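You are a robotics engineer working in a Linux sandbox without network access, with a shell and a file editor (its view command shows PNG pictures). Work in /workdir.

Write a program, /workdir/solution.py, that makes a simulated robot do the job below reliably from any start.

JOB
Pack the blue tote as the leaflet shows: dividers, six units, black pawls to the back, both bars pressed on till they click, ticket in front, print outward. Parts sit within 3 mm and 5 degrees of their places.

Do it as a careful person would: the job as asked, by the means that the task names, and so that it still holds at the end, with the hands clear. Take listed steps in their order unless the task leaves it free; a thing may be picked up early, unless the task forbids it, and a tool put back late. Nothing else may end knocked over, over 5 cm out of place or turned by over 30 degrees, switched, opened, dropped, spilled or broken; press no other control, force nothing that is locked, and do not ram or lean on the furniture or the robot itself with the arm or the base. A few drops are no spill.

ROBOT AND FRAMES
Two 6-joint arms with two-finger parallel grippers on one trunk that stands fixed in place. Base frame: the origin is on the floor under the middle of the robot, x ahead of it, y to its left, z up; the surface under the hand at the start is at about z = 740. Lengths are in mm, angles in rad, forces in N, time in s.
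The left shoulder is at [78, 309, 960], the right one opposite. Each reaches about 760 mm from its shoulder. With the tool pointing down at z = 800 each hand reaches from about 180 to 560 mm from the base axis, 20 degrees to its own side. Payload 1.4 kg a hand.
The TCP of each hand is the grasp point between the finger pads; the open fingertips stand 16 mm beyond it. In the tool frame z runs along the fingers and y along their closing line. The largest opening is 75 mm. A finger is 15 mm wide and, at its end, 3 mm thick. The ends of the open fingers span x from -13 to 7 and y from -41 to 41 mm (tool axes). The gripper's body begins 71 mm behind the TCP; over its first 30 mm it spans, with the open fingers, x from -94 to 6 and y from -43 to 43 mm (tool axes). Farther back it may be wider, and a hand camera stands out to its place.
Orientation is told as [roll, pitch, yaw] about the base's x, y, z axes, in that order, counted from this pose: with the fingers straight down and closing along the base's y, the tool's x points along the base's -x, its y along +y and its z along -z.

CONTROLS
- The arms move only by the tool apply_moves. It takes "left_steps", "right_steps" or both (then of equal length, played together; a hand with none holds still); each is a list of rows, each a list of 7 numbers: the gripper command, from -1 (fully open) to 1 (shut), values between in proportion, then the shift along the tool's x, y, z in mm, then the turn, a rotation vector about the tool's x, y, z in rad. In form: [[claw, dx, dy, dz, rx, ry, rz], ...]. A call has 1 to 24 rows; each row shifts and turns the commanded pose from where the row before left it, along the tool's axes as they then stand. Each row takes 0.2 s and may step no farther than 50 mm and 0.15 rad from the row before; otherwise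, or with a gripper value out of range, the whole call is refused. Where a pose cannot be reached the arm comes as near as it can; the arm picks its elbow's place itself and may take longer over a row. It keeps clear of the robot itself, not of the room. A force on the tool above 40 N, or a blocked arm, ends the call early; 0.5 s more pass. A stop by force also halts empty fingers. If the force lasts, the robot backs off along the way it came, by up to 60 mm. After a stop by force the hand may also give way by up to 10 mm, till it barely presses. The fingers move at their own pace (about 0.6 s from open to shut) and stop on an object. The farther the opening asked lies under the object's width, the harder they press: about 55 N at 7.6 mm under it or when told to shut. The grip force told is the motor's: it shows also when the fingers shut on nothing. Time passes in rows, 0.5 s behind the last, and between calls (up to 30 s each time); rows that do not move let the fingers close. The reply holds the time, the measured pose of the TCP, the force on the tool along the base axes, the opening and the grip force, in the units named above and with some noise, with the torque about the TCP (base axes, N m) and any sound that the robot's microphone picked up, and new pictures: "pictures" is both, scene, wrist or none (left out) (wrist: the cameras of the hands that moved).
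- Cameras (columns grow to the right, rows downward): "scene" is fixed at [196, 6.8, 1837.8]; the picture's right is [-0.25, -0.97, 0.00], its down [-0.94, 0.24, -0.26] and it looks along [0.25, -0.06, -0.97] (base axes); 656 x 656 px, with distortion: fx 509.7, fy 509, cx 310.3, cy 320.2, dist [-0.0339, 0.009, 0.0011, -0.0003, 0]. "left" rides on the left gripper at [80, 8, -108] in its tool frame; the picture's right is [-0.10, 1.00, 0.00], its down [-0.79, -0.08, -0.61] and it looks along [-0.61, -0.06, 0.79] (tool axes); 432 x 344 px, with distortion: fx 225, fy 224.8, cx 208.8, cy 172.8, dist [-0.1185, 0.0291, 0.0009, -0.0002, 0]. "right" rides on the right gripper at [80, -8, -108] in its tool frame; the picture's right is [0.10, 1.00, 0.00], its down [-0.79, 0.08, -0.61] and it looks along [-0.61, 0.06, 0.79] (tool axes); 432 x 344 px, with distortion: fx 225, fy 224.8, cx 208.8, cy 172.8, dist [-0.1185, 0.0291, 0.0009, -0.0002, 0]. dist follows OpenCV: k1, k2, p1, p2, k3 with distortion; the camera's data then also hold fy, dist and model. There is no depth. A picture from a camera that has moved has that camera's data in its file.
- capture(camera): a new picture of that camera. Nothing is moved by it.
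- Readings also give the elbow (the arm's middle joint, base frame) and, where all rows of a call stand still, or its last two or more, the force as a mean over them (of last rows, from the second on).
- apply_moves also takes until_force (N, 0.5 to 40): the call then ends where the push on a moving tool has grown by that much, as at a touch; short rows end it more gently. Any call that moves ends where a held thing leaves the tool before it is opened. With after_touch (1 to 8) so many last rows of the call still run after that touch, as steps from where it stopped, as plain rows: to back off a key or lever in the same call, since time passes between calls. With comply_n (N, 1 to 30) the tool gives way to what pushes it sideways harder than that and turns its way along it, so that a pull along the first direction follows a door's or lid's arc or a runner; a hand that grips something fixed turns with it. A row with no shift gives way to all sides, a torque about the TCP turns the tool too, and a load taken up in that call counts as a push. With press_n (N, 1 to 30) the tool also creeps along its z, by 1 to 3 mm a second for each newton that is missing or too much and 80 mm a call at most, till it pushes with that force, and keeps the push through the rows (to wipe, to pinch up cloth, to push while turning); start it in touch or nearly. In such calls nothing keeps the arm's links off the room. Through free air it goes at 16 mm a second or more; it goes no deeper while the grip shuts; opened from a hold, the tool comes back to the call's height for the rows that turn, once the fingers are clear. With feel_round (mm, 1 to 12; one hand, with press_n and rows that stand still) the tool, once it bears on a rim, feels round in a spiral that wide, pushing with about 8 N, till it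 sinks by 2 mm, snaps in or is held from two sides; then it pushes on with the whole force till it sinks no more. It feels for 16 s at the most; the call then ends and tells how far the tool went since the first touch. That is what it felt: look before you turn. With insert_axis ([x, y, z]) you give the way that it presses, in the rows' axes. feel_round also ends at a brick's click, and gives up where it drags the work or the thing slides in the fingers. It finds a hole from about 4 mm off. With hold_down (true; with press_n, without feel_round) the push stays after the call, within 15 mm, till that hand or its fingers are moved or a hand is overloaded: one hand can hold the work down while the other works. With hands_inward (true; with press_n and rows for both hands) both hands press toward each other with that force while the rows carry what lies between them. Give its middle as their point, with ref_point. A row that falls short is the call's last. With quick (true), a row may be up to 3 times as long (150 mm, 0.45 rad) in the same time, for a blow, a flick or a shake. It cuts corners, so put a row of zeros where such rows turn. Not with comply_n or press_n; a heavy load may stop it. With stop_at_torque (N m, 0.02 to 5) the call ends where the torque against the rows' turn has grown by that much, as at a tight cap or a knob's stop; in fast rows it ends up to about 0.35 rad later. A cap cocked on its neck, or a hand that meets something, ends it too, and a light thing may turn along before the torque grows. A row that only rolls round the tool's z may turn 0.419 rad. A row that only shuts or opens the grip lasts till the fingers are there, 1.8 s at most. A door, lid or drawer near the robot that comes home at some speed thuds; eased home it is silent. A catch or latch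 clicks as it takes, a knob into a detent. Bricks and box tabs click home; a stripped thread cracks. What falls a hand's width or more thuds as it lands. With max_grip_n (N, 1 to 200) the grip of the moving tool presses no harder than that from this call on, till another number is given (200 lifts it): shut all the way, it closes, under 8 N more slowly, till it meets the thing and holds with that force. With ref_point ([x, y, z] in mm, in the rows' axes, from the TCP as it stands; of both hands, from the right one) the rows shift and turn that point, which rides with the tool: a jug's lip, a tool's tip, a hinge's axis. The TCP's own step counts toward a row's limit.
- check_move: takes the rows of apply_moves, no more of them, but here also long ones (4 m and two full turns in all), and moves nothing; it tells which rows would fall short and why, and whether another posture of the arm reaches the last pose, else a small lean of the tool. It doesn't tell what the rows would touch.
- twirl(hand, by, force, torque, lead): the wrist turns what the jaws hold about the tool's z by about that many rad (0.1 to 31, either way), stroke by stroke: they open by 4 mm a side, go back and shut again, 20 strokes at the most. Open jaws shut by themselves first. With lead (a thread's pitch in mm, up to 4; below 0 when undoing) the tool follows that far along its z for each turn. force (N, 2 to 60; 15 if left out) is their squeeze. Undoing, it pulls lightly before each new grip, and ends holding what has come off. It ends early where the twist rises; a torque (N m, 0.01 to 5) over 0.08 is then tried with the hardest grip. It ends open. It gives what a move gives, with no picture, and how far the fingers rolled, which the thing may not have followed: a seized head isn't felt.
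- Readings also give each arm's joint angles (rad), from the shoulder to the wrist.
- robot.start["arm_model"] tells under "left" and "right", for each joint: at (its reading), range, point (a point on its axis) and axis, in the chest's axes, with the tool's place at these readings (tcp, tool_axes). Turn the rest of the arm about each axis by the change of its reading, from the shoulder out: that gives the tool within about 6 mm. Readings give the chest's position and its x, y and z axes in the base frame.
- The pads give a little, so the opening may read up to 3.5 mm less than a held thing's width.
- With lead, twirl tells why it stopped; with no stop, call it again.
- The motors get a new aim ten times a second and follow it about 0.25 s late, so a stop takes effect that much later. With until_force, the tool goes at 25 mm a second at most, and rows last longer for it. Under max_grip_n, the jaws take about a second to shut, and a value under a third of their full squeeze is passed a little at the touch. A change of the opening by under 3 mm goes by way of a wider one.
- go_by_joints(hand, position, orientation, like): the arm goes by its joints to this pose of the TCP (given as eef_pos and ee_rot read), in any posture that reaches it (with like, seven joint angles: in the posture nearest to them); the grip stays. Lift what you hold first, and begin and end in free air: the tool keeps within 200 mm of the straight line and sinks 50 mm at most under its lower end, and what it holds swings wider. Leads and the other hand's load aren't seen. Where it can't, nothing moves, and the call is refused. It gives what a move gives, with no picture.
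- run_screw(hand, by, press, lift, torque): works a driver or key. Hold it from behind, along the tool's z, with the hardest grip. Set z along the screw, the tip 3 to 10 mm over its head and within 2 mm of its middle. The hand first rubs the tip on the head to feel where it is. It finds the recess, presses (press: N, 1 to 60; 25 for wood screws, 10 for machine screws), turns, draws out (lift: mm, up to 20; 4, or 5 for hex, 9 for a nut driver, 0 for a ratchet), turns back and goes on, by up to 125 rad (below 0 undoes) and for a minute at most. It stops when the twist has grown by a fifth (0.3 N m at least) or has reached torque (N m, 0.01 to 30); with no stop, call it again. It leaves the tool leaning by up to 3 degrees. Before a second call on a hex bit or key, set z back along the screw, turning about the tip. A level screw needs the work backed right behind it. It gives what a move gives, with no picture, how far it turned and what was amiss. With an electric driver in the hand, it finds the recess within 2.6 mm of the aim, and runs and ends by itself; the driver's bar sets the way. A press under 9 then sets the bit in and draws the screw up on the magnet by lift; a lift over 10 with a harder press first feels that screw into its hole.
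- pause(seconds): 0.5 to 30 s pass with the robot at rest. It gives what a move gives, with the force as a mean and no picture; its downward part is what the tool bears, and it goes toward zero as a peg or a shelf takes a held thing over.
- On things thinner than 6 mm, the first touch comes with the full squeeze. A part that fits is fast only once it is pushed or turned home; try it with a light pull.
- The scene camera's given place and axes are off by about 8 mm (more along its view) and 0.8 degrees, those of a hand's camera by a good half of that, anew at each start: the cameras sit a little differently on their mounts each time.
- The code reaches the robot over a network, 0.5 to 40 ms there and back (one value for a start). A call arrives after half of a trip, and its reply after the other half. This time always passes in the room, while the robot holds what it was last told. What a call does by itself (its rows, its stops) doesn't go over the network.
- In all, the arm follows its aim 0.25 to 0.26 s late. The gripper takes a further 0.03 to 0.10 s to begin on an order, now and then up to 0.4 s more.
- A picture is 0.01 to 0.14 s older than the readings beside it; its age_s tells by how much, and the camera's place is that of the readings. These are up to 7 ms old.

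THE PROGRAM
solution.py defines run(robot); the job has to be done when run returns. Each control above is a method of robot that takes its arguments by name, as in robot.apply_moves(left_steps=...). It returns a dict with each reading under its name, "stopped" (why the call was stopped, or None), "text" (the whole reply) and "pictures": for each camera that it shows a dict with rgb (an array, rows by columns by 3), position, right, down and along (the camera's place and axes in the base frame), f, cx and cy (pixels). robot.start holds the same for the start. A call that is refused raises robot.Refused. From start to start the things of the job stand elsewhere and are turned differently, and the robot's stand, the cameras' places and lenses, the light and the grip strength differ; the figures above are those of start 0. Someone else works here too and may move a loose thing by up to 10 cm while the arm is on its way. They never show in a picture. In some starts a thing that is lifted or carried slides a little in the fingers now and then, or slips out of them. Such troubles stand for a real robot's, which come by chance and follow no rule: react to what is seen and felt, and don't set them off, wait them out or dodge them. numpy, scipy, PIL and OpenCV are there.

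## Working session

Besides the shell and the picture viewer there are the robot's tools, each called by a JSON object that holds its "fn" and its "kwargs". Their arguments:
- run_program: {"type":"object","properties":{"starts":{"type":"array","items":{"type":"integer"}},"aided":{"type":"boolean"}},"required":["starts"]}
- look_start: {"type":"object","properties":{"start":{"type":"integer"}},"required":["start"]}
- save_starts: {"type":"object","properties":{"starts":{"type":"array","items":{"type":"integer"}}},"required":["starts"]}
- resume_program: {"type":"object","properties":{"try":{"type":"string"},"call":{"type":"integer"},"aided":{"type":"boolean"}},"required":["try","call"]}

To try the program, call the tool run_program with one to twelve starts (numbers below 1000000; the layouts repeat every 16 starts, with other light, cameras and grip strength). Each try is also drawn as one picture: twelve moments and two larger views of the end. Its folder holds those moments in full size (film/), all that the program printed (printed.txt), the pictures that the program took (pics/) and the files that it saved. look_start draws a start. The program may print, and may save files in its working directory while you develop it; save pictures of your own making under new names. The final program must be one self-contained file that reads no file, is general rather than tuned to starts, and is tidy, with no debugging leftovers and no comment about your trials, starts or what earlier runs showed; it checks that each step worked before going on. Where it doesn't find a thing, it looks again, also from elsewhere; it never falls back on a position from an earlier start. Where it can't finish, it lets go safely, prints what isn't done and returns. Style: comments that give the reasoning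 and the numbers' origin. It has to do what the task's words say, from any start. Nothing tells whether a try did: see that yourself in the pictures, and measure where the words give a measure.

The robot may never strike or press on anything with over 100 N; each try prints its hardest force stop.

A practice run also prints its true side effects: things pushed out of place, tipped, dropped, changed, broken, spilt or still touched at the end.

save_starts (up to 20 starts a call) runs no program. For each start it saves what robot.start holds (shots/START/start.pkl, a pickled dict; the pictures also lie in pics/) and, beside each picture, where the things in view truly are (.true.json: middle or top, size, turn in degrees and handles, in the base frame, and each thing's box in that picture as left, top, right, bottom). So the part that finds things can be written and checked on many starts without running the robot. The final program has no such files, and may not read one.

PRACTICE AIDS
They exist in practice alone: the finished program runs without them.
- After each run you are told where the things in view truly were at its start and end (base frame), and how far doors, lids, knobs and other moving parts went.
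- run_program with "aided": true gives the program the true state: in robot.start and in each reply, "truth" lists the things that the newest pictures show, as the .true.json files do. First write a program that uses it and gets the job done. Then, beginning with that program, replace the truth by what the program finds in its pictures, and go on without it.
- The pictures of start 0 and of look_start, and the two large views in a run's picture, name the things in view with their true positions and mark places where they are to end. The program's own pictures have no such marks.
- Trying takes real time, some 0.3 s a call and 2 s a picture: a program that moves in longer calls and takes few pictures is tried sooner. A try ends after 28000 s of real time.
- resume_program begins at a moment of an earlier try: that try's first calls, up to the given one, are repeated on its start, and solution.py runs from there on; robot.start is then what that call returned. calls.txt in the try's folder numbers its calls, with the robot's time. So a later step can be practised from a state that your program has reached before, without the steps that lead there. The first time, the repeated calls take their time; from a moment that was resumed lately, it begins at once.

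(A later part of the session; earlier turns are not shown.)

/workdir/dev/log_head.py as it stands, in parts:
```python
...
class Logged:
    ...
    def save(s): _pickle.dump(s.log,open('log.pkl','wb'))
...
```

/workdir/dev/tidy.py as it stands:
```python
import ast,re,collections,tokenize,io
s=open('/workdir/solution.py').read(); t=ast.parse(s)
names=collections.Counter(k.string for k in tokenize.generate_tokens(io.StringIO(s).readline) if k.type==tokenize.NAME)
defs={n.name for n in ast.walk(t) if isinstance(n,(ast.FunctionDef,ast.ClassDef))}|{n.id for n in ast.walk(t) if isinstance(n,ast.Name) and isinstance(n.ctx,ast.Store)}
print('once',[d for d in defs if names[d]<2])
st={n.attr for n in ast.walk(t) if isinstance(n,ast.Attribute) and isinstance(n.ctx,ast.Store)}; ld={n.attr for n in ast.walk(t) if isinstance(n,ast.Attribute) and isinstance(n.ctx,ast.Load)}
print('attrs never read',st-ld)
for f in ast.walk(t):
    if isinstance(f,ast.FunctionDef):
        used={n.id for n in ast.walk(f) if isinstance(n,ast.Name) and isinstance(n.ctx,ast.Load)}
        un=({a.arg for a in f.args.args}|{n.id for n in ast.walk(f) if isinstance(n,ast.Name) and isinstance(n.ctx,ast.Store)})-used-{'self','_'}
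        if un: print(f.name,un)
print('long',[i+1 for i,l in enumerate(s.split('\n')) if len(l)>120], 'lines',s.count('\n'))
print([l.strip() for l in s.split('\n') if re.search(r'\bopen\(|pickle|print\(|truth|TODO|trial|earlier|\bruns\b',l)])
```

{"fn": "run_program", "kwargs": {"starts": [210,211,212,213,214,215,216,217,218,219,220,221]}}

```text
start 210: the program ran to its end; ended at 908 s after 548 calls; force stops 1, the hardest at 40 N; side effects: none; picture: runs/042_start210/film.png
truly, at the start (base frame, mm): long divider middle [440.0, -303.0, 777.0], turned 0.0 degrees; short divider middle [475.0, -227.0, 777.0], turned 0.0 degrees; short divider middle [475.0, -250.0, 777.0], turned -1.0 degrees; finished ratchet unit middle [341.0, 177.0, 767.0], turned -12.0 degrees; finished ratchet unit middle [354.0, 287.0, 767.0], turned -1.0 degrees; finished ratchet unit middle [470.0, 197.0, 767.0], turned -179.0 degrees; finished ratchet unit middle [472.0, 302.0, 767.0], turned -4.0 degrees; finished ratchet unit middle [604.0, 193.0, 767.0], turned -3.0 degrees; finished ratchet unit middle [605.0, 304.0, 767.0], turned 168.0 degrees; lot ticket middle [328.0, -248.0, 789.0], turned -90.0 degrees; yellow stacking bar middle [440.0, -341.0, 753.0], turned -90.0 degrees; yellow stacking bar middle [440.0, -381.0, 753.0], turned -90.0 degrees; blue tote middle [452.0, -35.0, 772.0], turned -90.0 degrees
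truly, at the end (base frame, mm): long divider middle [452.0, -35.0, 769.0], turned 90.0 degrees; short divider middle [451.0, -79.0, 769.0], turned 0.0 degrees; short divider middle [452.0, 10.0, 769.0], turned 0.0 degrees; finished ratchet unit middle [400.0, -35.0, 771.0], turned -180.0 degrees; finished ratchet unit middle [505.0, 54.0, 771.0], turned -179.0 degrees; finished ratchet unit middle [504.0, -123.0, 771.0], turned -180.0 degrees; finished ratchet unit middle [505.0, -34.0, 771.0], turned -179.0 degrees; finished ratchet unit middle [399.0, 54.0, 771.0], turned -180.0 degrees; finished ratchet unit middle [399.0, -123.0, 771.0], turned 180.0 degrees; lot ticket middle [344.0, -35.0, 791.0], turned -90.0 degrees; yellow stacking bar middle [452.0, -124.0, 805.0], turned -90.0 degrees; yellow stacking bar middle [452.0, 54.0, 805.0], turned -90.0 degrees; folded blue t-shirt middle [319.0, 553.0, 769.0], turned -89.0 degrees; folded blue t-shirt middle [326.0, 556.0, 749.0], turned -91.0 degrees; jack board middle [304.0, -767.0, 755.0], turned -90.0 degrees; jack board middle [370.0, -767.0, 755.0], turned -90.0 degrees

start 211: the program ran to its end; ended at 1096 s after 673 calls; force stops 0; side effects: none; picture: runs/042_start211/film.png
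truly, at the start (base frame, mm): long divider middle [540.0, -303.0, 777.0], turned 0.0 degrees; short divider middle [574.0, -240.0, 777.0], turned 2.0 degrees; short divider middle [575.0, -265.0, 777.0], turned 0.0 degrees; finished ratchet unit middle [431.0, 193.0, 767.0], turned -1.0 degrees; finished ratchet unit middle [440.0, 297.0, 767.0], turned -12.0 degrees; finished ratchet unit middle [553.0, 181.0, 767.0], turned 179.0 degrees; finished ratchet unit middle [563.0, 292.0, 767.0], turned 6.0 degrees; finished ratchet unit middle [748.0, 194.0, 767.0], turned 5.0 degrees; finished ratchet unit middle [712.0, 303.0, 767.0], turned -175.0 degrees; lot ticket middle [428.0, -248.0, 789.0], turned -90.0 degrees; yellow stacking bar middle [540.0, -341.0, 753.0], turned -90.0 degrees; yellow stacking bar middle [540.0, -381.0, 753.0], turned -90.0 degrees; folded blue t-shirt middle [419.0, 553.0, 769.0], turned -89.0 degrees; folded blue t-shirt middle [426.0, 556.0, 749.0], turned -91.0 degrees; jack board middle [404.0, -767.0, 755.0], turned -90.0 degrees
truly, at the end (base frame, mm): long divider middle [552.0, -35.0, 769.0], turned 90.0 degrees; short divider middle [553.0, -79.0, 769.0], turned 0.0 degrees; short divider middle [552.0, 10.0, 769.0], turned 0.0 degrees; finished ratchet unit middle [605.0, -124.0, 771.0], turned 180.0 degrees; finished ratchet unit middle [605.0, -34.0, 771.0], turned 180.0 degrees; finished ratchet unit middle [501.0, -124.0, 771.0], turned -179.0 degrees; finished ratchet unit middle [605.0, 53.0, 771.0], turned -177.0 degrees; finished ratchet unit middle [500.0, 54.0, 771.0], turned -179.0 degrees; finished ratchet unit middle [500.0, -36.0, 771.0], turned 180.0 degrees; lot ticket middle [445.0, -35.0, 791.0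], turned -90.0 degrees; yellow stacking bar middle [552.0, -124.0, 805.0], turned -90.0 degrees; yellow stacking bar middle [552.0, 54.0, 805.0], turned -90.0 degrees; folded blue t-shirt middle [419.0, 553.0, 769.0], turned -89.0 degrees; folded blue t-shirt middle [426.0, 556.0, 749.0], turned -91.0 degrees; jack board middle [404.0, -767.0, 755.0], turned -90.0 degrees; jack board middle [470.0, -767.0, 755.0], turned -90.0 degrees

start 212: the program ran to its end; ended at 1011 s after 617 calls; force stops 0; side effects: none; picture: runs/042_start212/film.png
truly, at the start (base frame, mm): long divider middle [490.0, -253.0, 777.0], turned 0.0 degrees; short divider middle [525.0, -177.0, 777.0], turned 0.0 degrees; short divider middle [500.0, -226.0, 777.0], turned -3.0 degrees; finished ratchet unit middle [380.0, 237.0, 767.0], turned 5.0 degrees; finished ratchet unit middle [403.0, 348.0, 767.0], turned 0.0 degrees; finished ratchet unit middle [501.0, 224.0, 767.0], turned -168.0 degrees; finished ratchet unit middle [516.0, 328.0, 767.0], turned 6.0 degrees; finished ratchet unit middle [653.0, 241.0, 767.0], turned -5.0 degrees; finished ratchet unit middle [684.0, 361.0, 767.0], turned -175.0 degrees; lot ticket middle [378.0, -198.0, 789.0], turned -90.0 degrees; yellow stacking bar middle [490.0, -291.0, 753.0], turned -90.0 degrees; yellow stacking bar middle [490.0, -331.0, 753.0], turned -90.0 degrees; blue tote middle [502.0, 15.0, 772.0], turned -90.0 degrees; jack board middle [354.0, -717.0, 755.0], turned -90.0 degrees; jack board middle [420.0, -717.0, 755.0], turned -90.0 degrees; jack board middle [354.0, -777.0, 755.0], turned -90.0 degrees
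truly, at the end (base frame, mm): long divider middle [503.0, 15.0, 769.0], turned 90.0 degrees; short divider middle [503.0, 60.0, 769.0], turned 0.0 degrees; short divider middle [503.0, -29.0, 769.0], turned 0.0 degrees; finished ratchet unit middle [555.0, 15.0, 771.0], turned 180.0 degrees; finished ratchet unit middle [450.0, -73.0, 771.0], turned -180.0 degrees; finished ratchet unit middle [555.0, -75.0, 771.0], turned -180.0 degrees; finished ratchet unit middle [555.0, 103.0, 771.0], turned -180.0 degrees; finished ratchet unit middle [450.0, 105.0, 771.0], turned -180.0 degrees; lot ticket middle [394.0, 16.0, 791.0], turned -90.0 degrees; yellow stacking bar middle [502.0, -74.0, 805.0], turned -90.0 degrees; yellow stacking bar middle [502.0, 104.0, 805.0], turned -90.0 degrees; folded blue t-shirt middle [369.0, 603.0, 769.0], turned -89.0 degrees; folded blue t-shirt middle [376.0, 606.0, 749.0], turned -91.0 degrees; jack board middle [354.0, -717.0, 755.0], turned -90.0 degrees; jack board middle [420.0, -717.0, 755.0], turned -90.0 degrees; jack board middle [354.0, -777.0, 755.0], turned -90.0 degrees

start 213: the program ran to its end; ended at 943 s after 573 calls; force stops 0; side effects: none; picture: runs/042_start213/film.png
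truly, at the start (base frame, mm): long divider middle [440.0, -203.0, 777.0], turned 0.0 degrees; short divider middle [475.0, -127.0, 777.0], turned 0.0 degrees; short divider middle [475.0, -165.0, 777.0], turned 0.0 degrees; finished ratchet unit middle [338.0, 292.0, 767.0], turned 2.0 degrees; finished ratchet unit middle [342.0, 397.0, 767.0], turned -7.0 degrees; finished ratchet unit middle [461.0, 279.0, 767.0], turned -160.0 degrees; finished ratchet unit middle [459.0, 390.0, 767.0], turned 1.0 degrees; finished ratchet unit middle [587.0, 287.0, 767.0], turned 0.0 degrees; finished ratchet unit middle [686.0, 387.0, 767.0], turned 171.0 degrees; lot ticket middle [328.0, -148.0, 789.0], turned -90.0 degrees; yellow stacking bar middle [440.0, -241.0, 753.0], turned -90.0 degrees; yellow stacking bar middle [440.0, -281.0, 753.0], turned -90.0 degrees; blue tote middle [452.0, 65.0, 772.0], turned -90.0 degrees; jack board middle [304.0, -667.0, 755.0], turned -90.0 degrees; jack board middle [370.0, -667.0, 755.0], turned -90.0 degrees; jack board middle [436.0, -667.0, 755.0], turned -90.0 degrees
truly, at the end (base frame, mm): long divider middle [450.0, 64.0, 769.0], turned 90.0 degrees; short divider middle [451.0, 109.0, 769.0], turned 0.0 degrees; short divider middle [451.0, 20.0, 769.0], turned 0.0 degrees; finished ratchet unit middle [503.0, 152.0, 771.0], turned -179.0 degrees; finished ratchet unit middle [399.0, -25.0, 771.0], turned 180.0 degrees; finished ratchet unit middle [503.0, -24.0, 771.0], turned -180.0 degrees; finished ratchet unit middle [502.0, 65.0, 771.0], turned -179.0 degrees; finished ratchet unit middle [397.0, 64.0, 771.0], turned 180.0 degrees; finished ratchet unit middle [398.0, 154.0, 771.0], turned 180.0 degrees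; lot ticket middle [342.0, 63.0, 791.0], turned -90.0 degrees; yellow stacking bar middle [451.0, 153.0, 805.0], turned -90.0 degrees; yellow stacking bar middle [451.0, -25.0, 805.0], turned -90.0 degrees; folded blue t-shirt middle [318.0, 653.0, 769.0], turned -89.0 degrees; folded blue t-shirt middle [325.0, 656.0, 749.0], turned -91.0 degrees; jack board middle [304.0, -667.0, 755.0], turned -90.0 degrees; jack board middle [370.0, -667.0, 755.0], turned -90.0 degrees

start 214: the program ran to its end; ended at 983 s after 601 calls; force stops 0; side effects: none; picture: runs/042_start214/film.png
truly, at the start (base frame, mm): long divider middle [490.0, -303.0, 777.0], turned 0.0 degrees; short divider middle [525.0, -227.0, 777.0], turned 0.0 degrees; short divider middle [506.0, -253.0, 777.0], turned -1.0 degrees; finished ratchet unit middle [402.0, 175.0, 767.0], turned -1.0 degrees; finished ratchet unit middle [382.0, 287.0, 767.0], turned 12.0 degrees; finished ratchet unit middle [516.0, 180.0, 767.0], turned -178.0 degrees; finished ratchet unit middle [518.0, 298.0, 767.0], turned 5.0 degrees; finished ratchet unit middle [650.0, 194.0, 767.0], turned 5.0 degrees; finished ratchet unit middle [676.0, 306.0, 767.0], turned 165.0 degrees; lot ticket middle [378.0, -248.0, 789.0], turned -90.0 degrees; yellow stacking bar middle [490.0, -341.0, 753.0], turned -90.0 degrees; yellow stacking bar middle [490.0, -381.0, 753.0], turned -90.0 degrees; folded blue t-shirt middle [369.0, 553.0, 769.0], turned -89.0 degrees; folded blue t-shirt middle [376.0, 556.0, 749.0], turned -91.0 degrees; jack board middle [354.0, -767.0, 755.0], turned -90.0 degrees; jack board middle [420.0, -767.0, 755.0], turned -90.0 degrees
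truly, at the end (base frame, mm): long divider middle [503.0, -35.0, 769.0], turned 90.0 degrees; short divider middle [503.0, -79.0, 769.0], turned 0.0 degrees; short divider middle [502.0, 10.0, 769.0], turned 0.0 degrees; finished ratchet unit middle [555.0, -35.0, 771.0], turned 179.0 degrees; finished ratchet unit middle [555.0, 54.0, 771.0], turned -179.0 degrees; finished ratchet unit middle [555.0, -124.0, 771.0], turned -179.0 degrees; finished ratchet unit middle [450.0, -35.0, 771.0], turned -179.0 degrees; finished ratchet unit middle [450.0, 55.0, 771.0], turned -179.0 degrees; finished ratchet unit middle [449.0, -124.0, 771.0], turned 180.0 degrees; lot ticket middle [394.0, -34.0, 791.0], turned -90.0 degrees; yellow stacking bar middle [502.0, -124.0, 805.0], turned -90.0 degrees; yellow stacking bar middle [502.0, 54.0, 805.0], turned -90.0 degrees; folded blue t-shirt middle [369.0, 553.0, 769.0], turned -89.0 degrees; folded blue t-shirt middle [376.0, 556.0, 749.0], turned -91.0 degrees; jack board middle [354.0, -767.0, 755.0], turned -90.0 degrees; jack board middle [420.0, -767.0, 755.0], turned -90.0 degrees

start 215: the program ran to its end; ended at 986 s after 594 calls; force stops 0; side effects: none; picture: runs/042_start215/film.png
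truly, at the start (base frame, mm): long divider middle [540.0, -253.0, 777.0], turned 0.0 degrees; short divider middle [555.0, -186.0, 777.0], turned 1.0 degrees; short divider middle [569.0, -228.0, 777.0], turned 2.0 degrees; finished ratchet unit middle [447.0, 226.0, 767.0], turned 6.0 degrees; finished ratchet unit middle [442.0, 342.0, 767.0], turned -7.0 degrees; finished ratchet unit middle [568.0, 230.0, 767.0], turned -178.0 degrees; finished ratchet unit middle [575.0, 363.0, 767.0], turned 0.0 degrees; finished ratchet unit middle [714.0, 241.0, 767.0], turned 1.0 degrees; finished ratchet unit middle [710.0, 358.0, 767.0], turned 169.0 degrees; lot ticket middle [428.0, -198.0, 789.0], turned -90.0 degrees; yellow stacking bar middle [540.0, -291.0, 753.0], turned -90.0 degrees; yellow stacking bar middle [540.0, -331.0, 753.0], turned -90.0 degrees; folded blue t-shirt middle [418.0, 603.0, 769.0], turned -89.0 degrees; folded blue t-shirt middle [425.0, 606.0, 749.0], turned -91.0 degrees; jack board middle [404.0, -717.0, 755.0], turned -90.0 degrees; jack board middle [470.0, -717.0, 755.0], turned -90.0 degrees
truly, at the end (base frame, mm): long divider middle [551.0, 15.0, 769.0], turned 90.0 degrees; short divider middle [551.0, -29.0, 769.0], turned 0.0 degrees; short divider middle [552.0, 60.0, 769.0], turned 0.0 degrees; finished ratchet unit middle [604.0, 15.0, 771.0], turned -179.0 degrees; finished ratchet unit middle [500.0, -74.0, 771.0], turned 180.0 degrees; finished ratchet unit middle [604.0, -74.0, 771.0], turned -180.0 degrees; finished ratchet unit middle [499.0, 15.0, 771.0], turned -180.0 degrees; finished ratchet unit middle [499.0, 105.0, 771.0], turned 180.0 degrees; finished ratchet unit middle [603.0, 104.0, 771.0], turned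 180.0 degrees; lot ticket middle [443.0, 15.0, 791.0], turned -90.0 degrees; yellow stacking bar middle [551.0, -74.0, 805.0], turned -90.0 degrees; yellow stacking bar middle [552.0, 104.0, 805.0], turned -90.0 degrees; folded blue t-shirt middle [418.0, 603.0, 769.0], turned -89.0 degrees; folded blue t-shirt middle [425.0, 606.0, 749.0], turned -91.0 degrees; jack board middle [404.0, -717.0, 755.0], turned -90.0 degrees; jack board middle [470.0, -717.0, 755.0], turned -90.0 degrees

start 216: the program ran to its end; ended at 1132 s after 720 calls; force stops 0; side effects: none; picture: runs/042_start216/film.png
truly, at the start (base frame, mm): long divider middle [490.0, -203.0, 777.0], turned 0.0 degrees; short divider middle [526.0, -140.0, 777.0], turned 3.0 degrees; short divider middle [525.0, -165.0, 777.0], turned 0.0 degrees; finished ratchet unit middle [400.0, 284.0, 767.0], turned 4.0 degrees; finished ratchet unit middle [390.0, 389.0, 767.0], turned -6.0 degrees; finished ratchet unit middle [509.0, 288.0, 767.0], turned -180.0 degrees; finished ratchet unit middle [505.0, 406.0, 767.0], turned 9.0 degrees; finished ratchet unit middle [692.0, 293.0, 767.0], turned 4.0 degrees; finished ratchet unit middle [653.0, 395.0, 767.0], turned 174.0 degrees; lot ticket middle [378.0, -148.0, 789.0], turned -90.0 degrees; yellow stacking bar middle [490.0, -241.0, 753.0], turned -90.0 degrees; yellow stacking bar middle [490.0, -281.0, 753.0], turned -90.0 degrees; blue tote middle [502.0, 65.0, 772.0], turned -90.0 degrees; jack board middle [354.0, -667.0, 755.0], turned -90.0 degrees; jack board middle [420.0, -667.0, 755.0], turned -90.0 degrees; jack board middle [354.0, -727.0, 755.0], turned -90.0 degrees
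truly, at the end (base frame, mm): long divider middle [508.0, 67.0, 769.0], turned 90.0 degrees; short divider middle [507.0, 111.0, 769.0], turned 0.0 degrees; short divider middle [507.0, 22.0, 769.0], turned 0.0 degrees; finished ratchet unit middle [455.0, 66.0, 771.0], turned -180.0 degrees; finished ratchet unit middle [455.0, -24.0, 771.0], turned -180.0 degrees; finished ratchet unit middle [561.0, -22.0, 771.0], turned -180.0 degrees; finished ratchet unit middle [560.0, 155.0, 771.0], turned -179.0 degrees; finished ratchet unit middle [455.0, 155.0, 771.0], turned -179.0 degrees; finished ratchet unit middle [560.0, 68.0, 771.0], turned -180.0 degrees; lot ticket middle [400.0, 66.0, 791.0], turned -90.0 degrees; yellow stacking bar middle [507.0, 156.0, 805.0], turned -90.0 degrees; yellow stacking bar middle [507.0, -22.0, 805.0], turned -90.0 degrees; folded blue t-shirt middle [368.0, 653.0, 769.0], turned -89.0 degrees; folded blue t-shirt middle [375.0, 656.0, 749.0], turned -91.0 degrees; jack board middle [354.0, -667.0, 755.0], turned -90.0 degrees; jack board middle [420.0, -667.0, 755.0], turned -90.0 degrees

start 217: the program ran to its end; ended at 1170 s after 725 calls; force stops 0; side effects: none; picture: runs/042_start217/film.png
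truly, at the start (base frame, mm): long divider middle [540.0, -303.0, 777.0], turned 0.0 degrees; short divider middle [575.0, -227.0, 777.0], turned 0.0 degrees; short divider middle [570.0, -281.0, 777.0], turned 0.0 degrees; finished ratchet unit middle [446.0, 178.0, 767.0], turned -5.0 degrees; finished ratchet unit middle [434.0, 288.0, 767.0], turned -5.0 degrees; finished ratchet unit middle [559.0, 181.0, 767.0], turned 178.0 degrees; finished ratchet unit middle [562.0, 306.0, 767.0], turned 11.0 degrees; finished ratchet unit middle [704.0, 196.0, 767.0], turned 4.0 degrees; finished ratchet unit middle [814.0, 222.0, 767.0], turned 178.0 degrees; lot ticket middle [428.0, -248.0, 789.0], turned -90.0 degrees; yellow stacking bar middle [540.0, -341.0, 753.0], turned -90.0 degrees; yellow stacking bar middle [540.0, -381.0, 753.0], turned -90.0 degrees; folded blue t-shirt middle [419.0, 553.0, 769.0], turned -89.0 degrees; folded blue t-shirt middle [426.0, 556.0, 749.0], turned -91.0 degrees; blue tote middle [552.0, -35.0, 772.0], turned -90.0 degrees
truly, at the end (base frame, mm): long divider middle [556.0, -38.0, 769.0], turned 91.0 degrees; short divider middle [557.0, -82.0, 769.0], turned 1.0 degrees; short divider middle [555.0, 7.0, 769.0], turned 1.0 degrees; finished ratchet unit middle [609.0, -36.0, 771.0], turned -179.0 degrees; finished ratchet unit middle [505.0, -127.0, 771.0], turned -180.0 degrees; finished ratchet unit middle [609.0, -126.0, 771.0], turned 180.0 degrees; finished ratchet unit middle [607.0, 53.0, 771.0], turned -177.0 degrees; finished ratchet unit middle [504.0, -39.0, 771.0], turned -179.0 degrees; finished ratchet unit middle [501.0, 51.0, 771.0], turned -179.0 degrees; lot ticket middle [448.0, -40.0, 791.0],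 turned -89.0 degrees; yellow stacking bar middle [557.0, -127.0, 805.0], turned -89.0 degrees; yellow stacking bar middle [554.0, 51.0, 805.0], turned -89.0 degrees; folded blue t-shirt middle [419.0, 553.0, 769.0], turned -89.0 degrees; folded blue t-shirt middle [426.0, 556.0, 749.0], turned -91.0 degrees; jack board middle [404.0, -767.0, 755.0], turned -90.0 degrees; jack board middle [470.0, -767.0, 755.0], turned -90.0 degrees

start 218: the program ran to its end; ended at 1046 s after 627 calls; force stops 0; side effects: none; picture: runs/042_start218/film.png
truly, at the start (base frame, mm): long divider middle [540.0, -203.0, 777.0], turned 0.0 degrees; short divider middle [575.0, -127.0, 777.0], turned 0.0 degrees; short divider middle [566.0, -181.0, 777.0], turned -1.0 degrees; finished ratchet unit middle [444.0, 272.0, 767.0], turned 3.0 degrees; finished ratchet unit middle [434.0, 374.0, 767.0], turned -7.0 degrees; finished ratchet unit middle [569.0, 277.0, 767.0], turned -177.0 degrees; finished ratchet unit middle [545.0, 407.0, 767.0], turned -1.0 degrees; finished ratchet unit middle [687.0, 287.0, 767.0], turned 0.0 degrees; finished ratchet unit middle [715.0, 391.0, 767.0], turned 171.0 degrees; lot ticket middle [428.0, -148.0, 789.0], turned -90.0 degrees; yellow stacking bar middle [540.0, -241.0, 753.0], turned -90.0 degrees; yellow stacking bar middle [540.0, -281.0, 753.0], turned -90.0 degrees; blue tote middle [552.0, 65.0, 772.0], turned -90.0 degrees; jack board middle [404.0, -667.0, 755.0], turned -90.0 degrees; jack board middle [470.0, -667.0, 755.0], turned -90.0 degrees; jack board middle [404.0, -727.0, 755.0], turned -90.0 degrees
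truly, at the end (base frame, mm): long divider middle [554.0, 67.0, 769.0], turned 90.0 degrees; short divider middle [554.0, 111.0, 769.0], turned -1.0 degrees; short divider middle [554.0, 23.0, 769.0], turned -1.0 degrees; finished ratchet unit middle [606.0, 65.0, 771.0], turned -179.0 degrees; finished ratchet unit middle [501.0, -22.0, 771.0], turned -179.0 degrees; finished ratchet unit middle [606.0, -23.0, 771.0], turned 179.0 degrees; finished ratchet unit middle [607.0, 155.0, 771.0], turned 180.0 degrees; finished ratchet unit middle [503.0, 156.0, 771.0], turned -180.0 degrees; finished ratchet unit middle [501.0, 67.0, 771.0], turned 180.0 degrees; lot ticket middle [445.0, 68.0, 791.0], turned -91.0 degrees; yellow stacking bar middle [555.0, 155.0, 805.0], turned -91.0 degrees; yellow stacking bar middle [553.0, -23.0, 805.0], turned -91.0 degrees; folded blue t-shirt middle [418.0, 653.0, 769.0], turned -89.0 degrees; folded blue t-shirt middle [425.0, 656.0, 749.0], turned -91.0 degrees; jack board middle [404.0, -667.0, 755.0], turned -90.0 degrees; jack board middle [404.0, -727.0, 755.0], turned -90.0 degrees

start 219: the program ran to its end; ended at 966 s after 580 calls; force stops 0; side effects: none; picture: runs/042_start219/film.png
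truly, at the start (base frame, mm): long divider middle [540.0, -253.0, 777.0], turned 0.0 degrees; short divider middle [575.0, -177.0, 777.0], turned 0.0 degrees; short divider middle [570.0, -211.0, 777.0], turned -4.0 degrees; finished ratchet unit middle [425.0, 238.0, 767.0], turned -7.0 degrees; finished ratchet unit middle [442.0, 361.0, 767.0], turned -3.0 degrees; finished ratchet unit middle [552.0, 234.0, 767.0], turned 168.0 degrees; finished ratchet unit middle [573.0, 354.0, 767.0], turned 6.0 degrees; finished ratchet unit middle [687.0, 237.0, 767.0], turned 0.0 degrees; finished ratchet unit middle [701.0, 362.0, 767.0], turned 177.0 degrees; lot ticket middle [428.0, -198.0, 789.0], turned -90.0 degrees; yellow stacking bar middle [540.0, -291.0, 753.0], turned -90.0 degrees; yellow stacking bar middle [540.0, -331.0, 753.0], turned -90.0 degrees; blue tote middle [552.0, 15.0, 772.0], turned -90.0 degrees; jack board middle [404.0, -717.0, 755.0], turned -90.0 degrees; jack board middle [470.0, -717.0, 755.0], turned -90.0 degrees; jack board middle [404.0, -777.0, 755.0], turned -90.0 degrees
truly, at the end (base frame, mm): long divider middle [552.0, 16.0, 769.0], turned 90.0 degrees; short divider middle [553.0, -28.0, 769.0], turned 0.0 degrees; short divider middle [552.0, 61.0, 769.0], turned 0.0 degrees; finished ratchet unit middle [605.0, 15.0, 771.0], turned -179.0 degrees; finished ratchet unit middle [500.0, -72.0, 771.0], turned 180.0 degrees; finished ratchet unit middle [604.0, -73.0, 771.0], turned -179.0 degrees; finished ratchet unit middle [500.0, 17.0, 771.0], turned 180.0 degrees; finished ratchet unit middle [500.0, 105.0, 771.0], turned 180.0 degrees; finished ratchet unit middle [605.0, 106.0, 771.0], turned 180.0 degrees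; lot ticket middle [444.0, 16.0, 791.0], turned -90.0 degrees; yellow stacking bar middle [552.0, -73.0, 805.0], turned -90.0 degrees; yellow stacking bar middle [553.0, 105.0, 805.0], turned -90.0 degrees; folded blue t-shirt middle [419.0, 603.0, 769.0], turned -89.0 degrees; folded blue t-shirt middle [426.0, 606.0, 749.0], turned -91.0 degrees; jack board middle [404.0, -717.0, 755.0], turned -90.0 degrees; jack board middle [470.0, -717.0, 755.0], turned -90.0 degrees

start 220: the program ran to its end; ended at 924 s after 573 calls; force stops 0; side effects: none; picture: runs/042_start220/film.png
truly, at the start (base frame, mm): long divider middle [440.0, -253.0, 777.0], turned 0.0 degrees; short divider middle [467.0, -188.0, 777.0], turned -4.0 degrees; short divider middle [475.0, -215.0, 777.0], turned 0.0 degrees; finished ratchet unit middle [335.0, 234.0, 767.0], turned 15.0 degrees; finished ratchet unit middle [333.0, 351.0, 767.0], turned 3.0 degrees; finished ratchet unit middle [472.0, 226.0, 767.0], turned -173.0 degrees; finished ratchet unit middle [463.0, 363.0, 767.0], turned 5.0 degrees; finished ratchet unit middle [587.0, 237.0, 767.0], turned 0.0 degrees; finished ratchet unit middle [619.0, 344.0, 767.0], turned -178.0 degrees; lot ticket middle [328.0, -198.0, 789.0], turned -90.0 degrees; yellow stacking bar middle [440.0, -291.0, 753.0], turned -90.0 degrees; yellow stacking bar middle [440.0, -331.0, 753.0], turned -90.0 degrees; folded blue t-shirt middle [319.0, 603.0, 769.0], turned -89.0 degrees; folded blue t-shirt middle [326.0, 606.0, 749.0], turned -91.0 degrees; jack board middle [304.0, -717.0, 755.0], turned -90.0 degrees; jack board middle [370.0, -717.0, 755.0], turned -90.0 degrees
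truly, at the end (base frame, mm): long divider middle [453.0, 16.0, 769.0], turned 90.0 degrees; short divider middle [453.0, -29.0, 769.0], turned 0.0 degrees; short divider middle [452.0, 61.0, 769.0], turned 0.0 degrees; finished ratchet unit middle [400.0, 15.0, 771.0], turned -180.0 degrees; finished ratchet unit middle [401.0, -75.0, 771.0], turned -179.0 degrees; finished ratchet unit middle [505.0, -73.0, 771.0], turned -180.0 degrees; finished ratchet unit middle [505.0, 103.0, 771.0], turned -179.0 degrees; finished ratchet unit middle [398.0, 104.0, 771.0], turned -179.0 degrees; finished ratchet unit middle [504.0, 15.0, 771.0], turned -180.0 degrees; lot ticket middle [344.0, 15.0, 791.0], turned -90.0 degrees; yellow stacking bar middle [453.0, -73.0, 805.0], turned -90.0 degrees; yellow stacking bar middle [452.0, 105.0, 805.0], turned -90.0 degrees; folded blue t-shirt middle [319.0, 603.0, 769.0], turned -89.0 degrees; folded blue t-shirt middle [326.0, 606.0, 749.0], turned -91.0 degrees; jack board middle [304.0, -717.0, 755.0], turned -90.0 degrees; jack board middle [370.0, -717.0, 755.0], turned -90.0 degrees

start 221: the program ran to its end; ended at 983 s after 587 calls; force stops 0; side effects: none; picture: runs/042_start221/film.png
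truly, at the start (base frame, mm): long divider middle [390.0, -153.0, 777.0], turned 0.0 degrees; short divider middle [425.0, -77.0, 777.0], turned 0.0 degrees; short divider middle [411.0, -123.0, 777.0], turned 1.0 degrees; finished ratchet unit middle [306.0, 329.0, 767.0], turned 0.0 degrees; finished ratchet unit middle [283.0, 432.0, 767.0], turned -17.0 degrees; finished ratchet unit middle [427.0, 333.0, 767.0], turned 175.0 degrees; finished ratchet unit middle [416.0, 446.0, 767.0], turned 18.0 degrees; finished ratchet unit middle [548.0, 342.0, 767.0], turned 6.0 degrees; finished ratchet unit middle [550.0, 449.0, 767.0], turned 166.0 degrees; lot ticket middle [278.0, -98.0, 789.0], turned -90.0 degrees; yellow stacking bar middle [390.0, -191.0, 753.0], turned -90.0 degrees; yellow stacking bar middle [390.0, -231.0, 753.0], turned -90.0 degrees; blue tote middle [402.0, 115.0, 772.0], turned -90.0 degrees; leaflet middle [642.0, 75.0, 873.0], turned -90.0 degrees
truly, at the end (base frame, mm): long divider middle [403.0, 115.0, 769.0], turned 90.0 degrees; short divider middle [402.0, 159.0, 769.0], turned 0.0 degrees; short divider middle [403.0, 70.0, 769.0], turned 0.0 degrees; finished ratchet unit middle [455.0, 114.0, 771.0], turned -180.0 degrees; finished ratchet unit middle [350.0, 26.0, 771.0], turned -179.0 degrees; finished ratchet unit middle [453.0, 26.0, 771.0], turned -180.0 degrees; finished ratchet unit middle [453.0, 203.0, 771.0], turned -180.0 degrees; finished ratchet unit middle [348.0, 204.0, 771.0], turned -180.0 degrees; finished ratchet unit middle [349.0, 115.0, 771.0], turned -180.0 degrees; lot ticket middle [294.0, 115.0, 791.0], turned -90.0 degrees; yellow stacking bar middle [402.0, 204.0, 805.0], turned -90.0 degrees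; yellow stacking bar middle [402.0, 26.0, 805.0], turned -90.0 degrees; jack board middle [254.0, -617.0, 755.0], turned -90.0 degrees; jack board middle [320.0, -617.0, 755.0], turned -90.0 degrees; folded blue t-shirt middle [269.0, 703.0, 769.0], turned -89.0 degrees; jack board middle [254.0, -677.0, 755.0], turned -90.0 degrees
```

```bash
cd /workdir; cat > dev/measure.py <<'E'
import numpy as np,sys
# start: long, short, short | units | ticket | bar, bar  (x y pairs)
for line in open(sys.argv[1]):
    s,rest=line.split(':'); D,U,T,B=[np.array(p.split(),float).reshape(-1,2) for p in rest.split('|')]
    c=B.mean(0); y=B[B[:,1].argmax()]-c; y/=np.linalg.norm(y); R=np.array([[y[1],-y[0]],y])
    err=lambda P,G:np.linalg.norm(((P-c)@R.T)[:,None]-np.array(G),axis=2).min(1).max()
    print(s,'tote',c,'dividers %.1f'%err(D,[(0,0),(0,44.5),(0,-44.5)]),len(U),'units %.1f'%err(U,[(a,b) for a in(52.5,-52.5) for b in(0,88.9,-88.9)]),'ticket %.1f'%err(T,[(-108,0)]))
E
cat > dev/m042.txt <<'E'
210: 452 -35 451 -79 452 10|400 -35 505 54 504 -123 505 -34 399 54 399 -123|344 -35|452 -124 452 54
211: 552 -35 553 -79 552 10|605 -124 605 -34 501 -124 605 53 500 54 500 -36|445 -35|552 -124 552 54
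212: 503 15 503 60 503 -29|555 15 450 -73 555 -75 555 103 450 105|394 16|502 -74 502 104
213: 450 64 451 109 451 20|503 152 399 -25 503 -24 502 65 397 64 398 154|342 63|451 153 451 -25
214: 503 -35 503 -79 502 10|555 -35 555 54 555 -124 450 -35 450 55 449 -124|394 -34|502 -124 502 54
215: 551 15 551 -29 552 60|604 15 500 -74 604 -74 499 15 499 105 603 104|443 15|551 -74 552 104
216: 508 67 507 111 507 22|455 66 455 -24 561 -22 560 155 455 155 560 68|400 66|507 156 507 -22
217: 556 -38 557 -82 555 7|609 -36 505 -127 609 -126 607 53 504 -39 501 51|448 -40|557 -127 554 51
218: 554 67 554 111 554 23|606 65 501 -22 606 -23 607 155 503 156 501 67|445 68|555 155 553 -23
219: 552 16 553 -28 552 61|605 15 500 -72 604 -73 500 17 500 105 605 106|444 16|552 -73 553 105
220: 453 16 453 -29 452 61|400 15 401 -75 505 -73 505 103 398 104 504 15|344 15|453 -73 452 105
221: 403 115 402 159 403 70|455 114 350 26 453 26 453 203 348 204 349 115|294 115|402 204 402 26
E
python dev/measure.py dev/m042.txt; wc -c runs/042_*/printed.txt | tail -13; ls runs/042_start210 runs/042_start210/film; grep -v "apply_moves$\|capture$\|go_by_joints$" runs/042_start210/calls.txt | head
```

```text
210 tote [452. -35.] dividers 1.1 6 units 1.1 ticket 0.0
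211 tote [552. -35.] dividers 1.1 6 units 1.5 ticket 1.0
212 tote [502.  15.] dividers 1.1 5 units 1.2 ticket 1.0
213 tote [451.  64.] dividers 1.0 6 units 1.8 ticket 1.4
214 tote [502. -35.] dividers 1.1 6 units 1.2 ticket 1.0
215 tote [551.5  15. ] dividers 0.6 6 units 1.6 ticket 0.8
216 tote [507.  67.] dividers 1.0 6 units 2.2 ticket 1.4
217 tote [555.5 -38. ] dividers 0.9 6 units 1.5 ticket 0.5
218 tote [554.  66.] dividers 1.6 6 units 0.9 ticket 1.3
219 tote [552.5  16. ] dividers 0.9 6 units 1.5 ticket 0.8
220 tote [452.5  16. ] dividers 0.6 6 units 2.2 ticket 0.6
221 tote [402. 115.] dividers 1.1 6 units 1.7 ticket 0.0
0 runs/042_start210/printed.txt
0 runs/042_start211/printed.txt
0 runs/042_start212/printed.txt
0 runs/042_start213/printed.txt
0 runs/042_start214/printed.txt
0 runs/042_start215/printed.txt
0 runs/042_start216/printed.txt
0 runs/042_start217/printed.txt
0 runs/042_start218/printed.txt
0 runs/042_start219/printed.txt
0 runs/042_start220/printed.txt
0 runs/042_start221/printed.txt
0 total
runs/042_start210:
calls.txt
film
film.png
pics
printed.txt
solution.py

runs/042_start210/film:
00_0s.png
01_38s.png
02_73s.png
03_97s.png
04_153s.png
05_217s.png
06_301s.png
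07_416s.png
08_574s.png
09_673s.png
10_794s.png
11_908s.png
```

View /workdir/runs/042_start212/film.png

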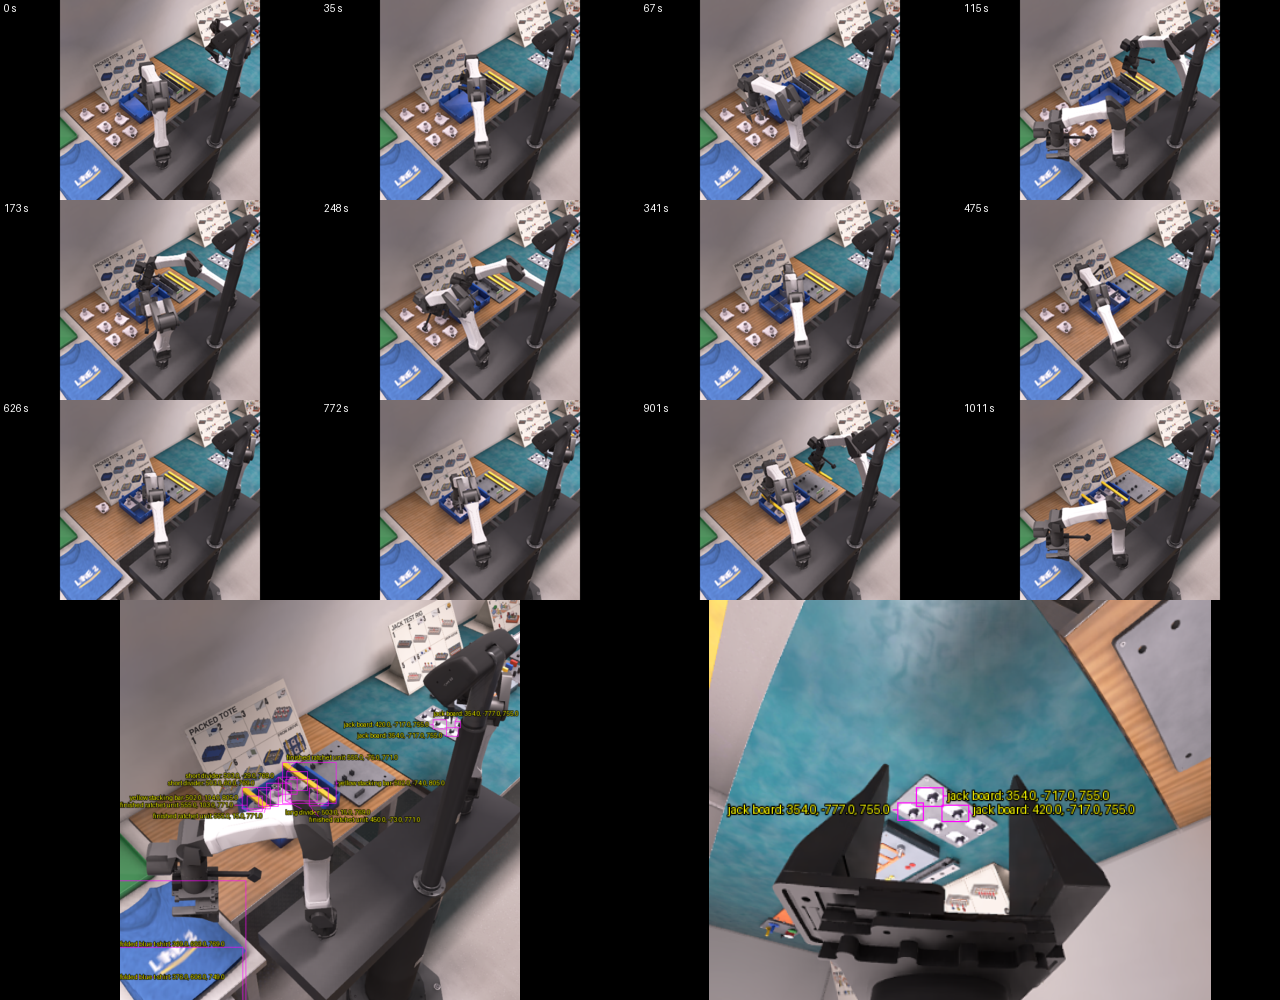

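View /workdir/runs/042_start210/film.png

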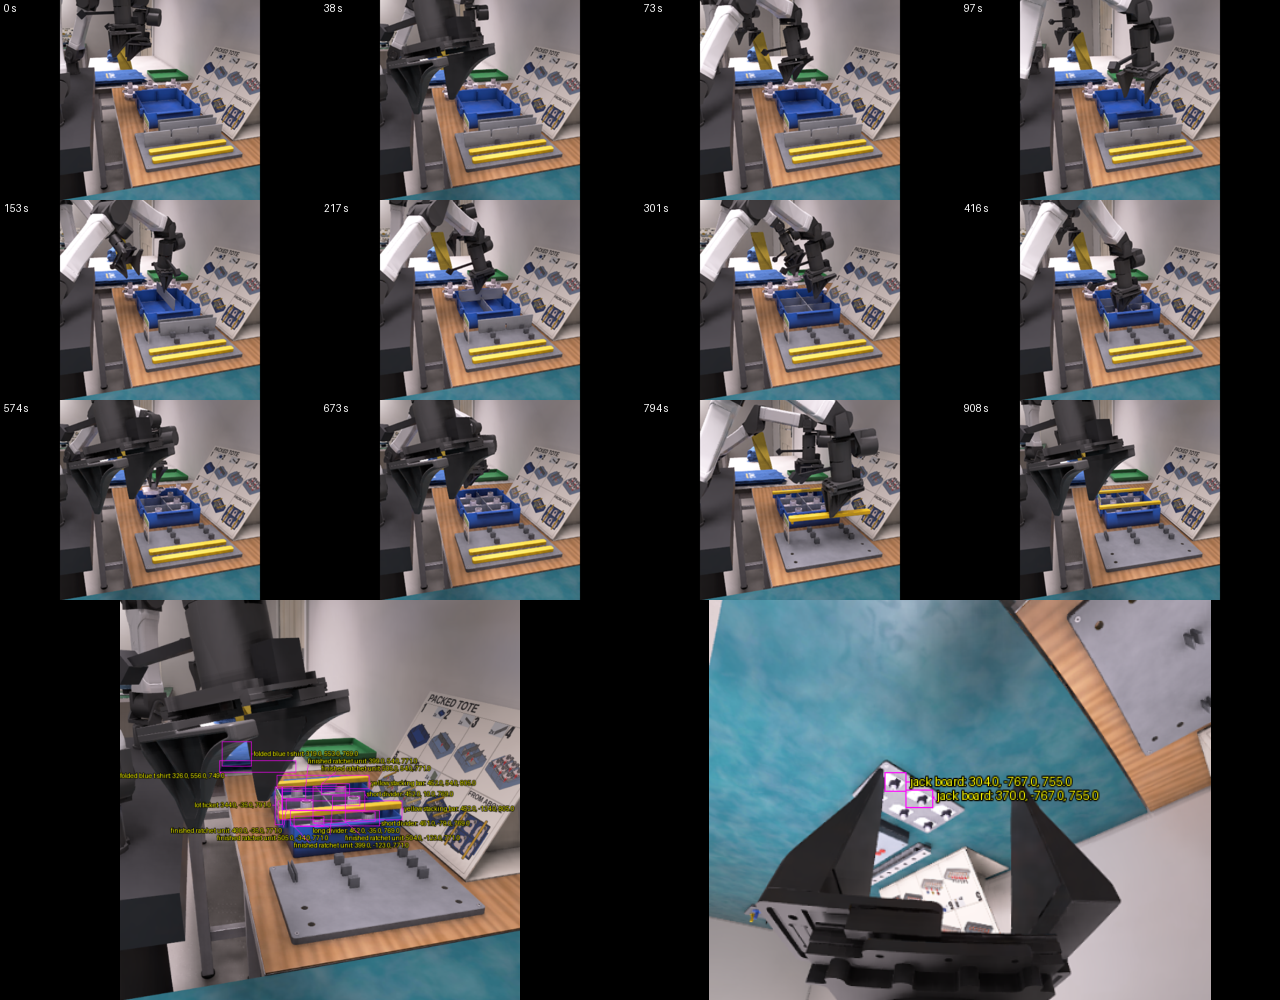

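```bash
cd /workdir && md5sum solution.py bak/clean_042.py && wc -l solution.py && python dev/tidy.py; ls runs/042_start212; ls runs/042_start212/pics | grep png | tail -20; cat dev/measure.py; cat dev/m042.txt | head -40
```

```text
2cf416cbaf34e24cd279f8a8e59ec71d  solution.py
2cf416cbaf34e24cd279f8a8e59ec71d  bak/clean_042.py
2255 solution.py
once ['run']
attrs never read set()
take_stock {'attempt'}
latch_bar {'attempt'}
inspect_units {'attempt'}
long [] lines 2255
['print(f"Not finished: {trouble}. Not done: {\', \'.join(f\'{n} x {name}\' for name, n in counts.items())}.")']
calls.txt
film
film.png
pics
printed.txt
solution.py
601_right.png
611_left.png
612_right.png
614_left.png
615_right.png
618_left.png
619_right.png
623_left.png
624_right.png
626_right.png
638_right.png
642_right.png
652_left.png
653_right.png
655_left.png
656_right.png
662_left.png
663_right.png
667_left.png
668_right.png
import numpy as np,sys
# start: long, short, short | units | ticket | bar, bar  (x y pairs)
for line in open(sys.argv[1]):
    s,rest=line.split(':'); D,U,T,B=[np.array(p.split(),float).reshape(-1,2) for p in rest.split('|')]
    c=B.mean(0); y=B[B[:,1].argmax()]-c; y/=np.linalg.norm(y); R=np.array([[y[1],-y[0]],y])
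    err=lambda P,G:np.linalg.norm(((P-c)@R.T)[:,None]-np.array(G),axis=2).min(1).max()
    print(s,'tote',c,'dividers %.1f'%err(D,[(0,0),(0,44.5),(0,-44.5)]),len(U),'units %.1f'%err(U,[(a,b) for a in(52.5,-52.5) for b in(0,88.9,-88.9)]),'ticket %.1f'%err(T,[(-108,0)]))
210: 452 -35 451 -79 452 10|400 -35 505 54 504 -123 505 -34 399 54 399 -123|344 -35|452 -124 452 54
211: 552 -35 553 -79 552 10|605 -124 605 -34 501 -124 605 53 500 54 500 -36|445 -35|552 -124 552 54
212: 503 15 503 60 503 -29|555 15 450 -73 555 -75 555 103 450 105|394 16|502 -74 502 104
213: 450 64 451 109 451 20|503 152 399 -25 503 -24 502 65 397 64 398 154|342 63|451 153 451 -25
214: 503 -35 503 -79 502 10|555 -35 555 54 555 -124 450 -35 450 55 449 -124|394 -34|502 -124 502 54
215: 551 15 551 -29 552 60|604 15 500 -74 604 -74 499 15 499 105 603 104|443 15|551 -74 552 104
216: 508 67 507 111 507 22|455 66 455 -24 561 -22 560 155 455 155 560 68|400 66|507 156 507 -22
217: 556 -38 557 -82 555 7|609 -36 505 -127 609 -126 607 53 504 -39 501 51|448 -40|557 -127 554 51
218: 554 67 554 111 554 23|606 65 501 -22 606 -23 607 155 503 156 501 67|445 68|555 155 553 -23
219: 552 16 553 -28 552 61|605 15 500 -72 604 -73 500 17 500 105 605 106|444 16|552 -73 553 105
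220: 453 16 453 -29 452 61|400 15 401 -75 505 -73 505 103 398 104 504 15|344 15|453 -73 452 105
221: 403 115 402 159 403 70|455 114 350 26 453 26 453 203 348 204 349 115|294 115|402 204 402 26
```

```bash
cd /workdir && python - <<'E'
from PIL import Image
import glob
fs=sorted(glob.glob('runs/042_start212/pics/*.png'))
fs=[f for f in fs if 'scene' not in f][-12:]
W=Image.new('RGB',(432*4,344*3))
for i,f in enumerate(fs):
    W.paste(Image.open(f).convert('RGB'),(432*(i%4),344*(i//4)))
W.save('/tmp/last212.png'); print(fs)
print([f for f in sorted(glob.glob('runs/042_start212/pics/*.png')) if 'scene' in f])
E
```

```text
['runs/042_start212/pics/624_right.png', 'runs/042_start212/pics/626_right.png', 'runs/042_start212/pics/638_right.png', 'runs/042_start212/pics/642_right.png', 'runs/042_start212/pics/652_left.png', 'runs/042_start212/pics/653_right.png', 'runs/042_start212/pics/655_left.png', 'runs/042_start212/pics/656_right.png', 'runs/042_start212/pics/662_left.png', 'runs/042_start212/pics/663_right.png', 'runs/042_start212/pics/667_left.png', 'runs/042_start212/pics/668_right.png']
['runs/042_start212/pics/000_scene.png', 'runs/042_start212/pics/005_scene.png', 'runs/042_start212/pics/031_scene.png']
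```

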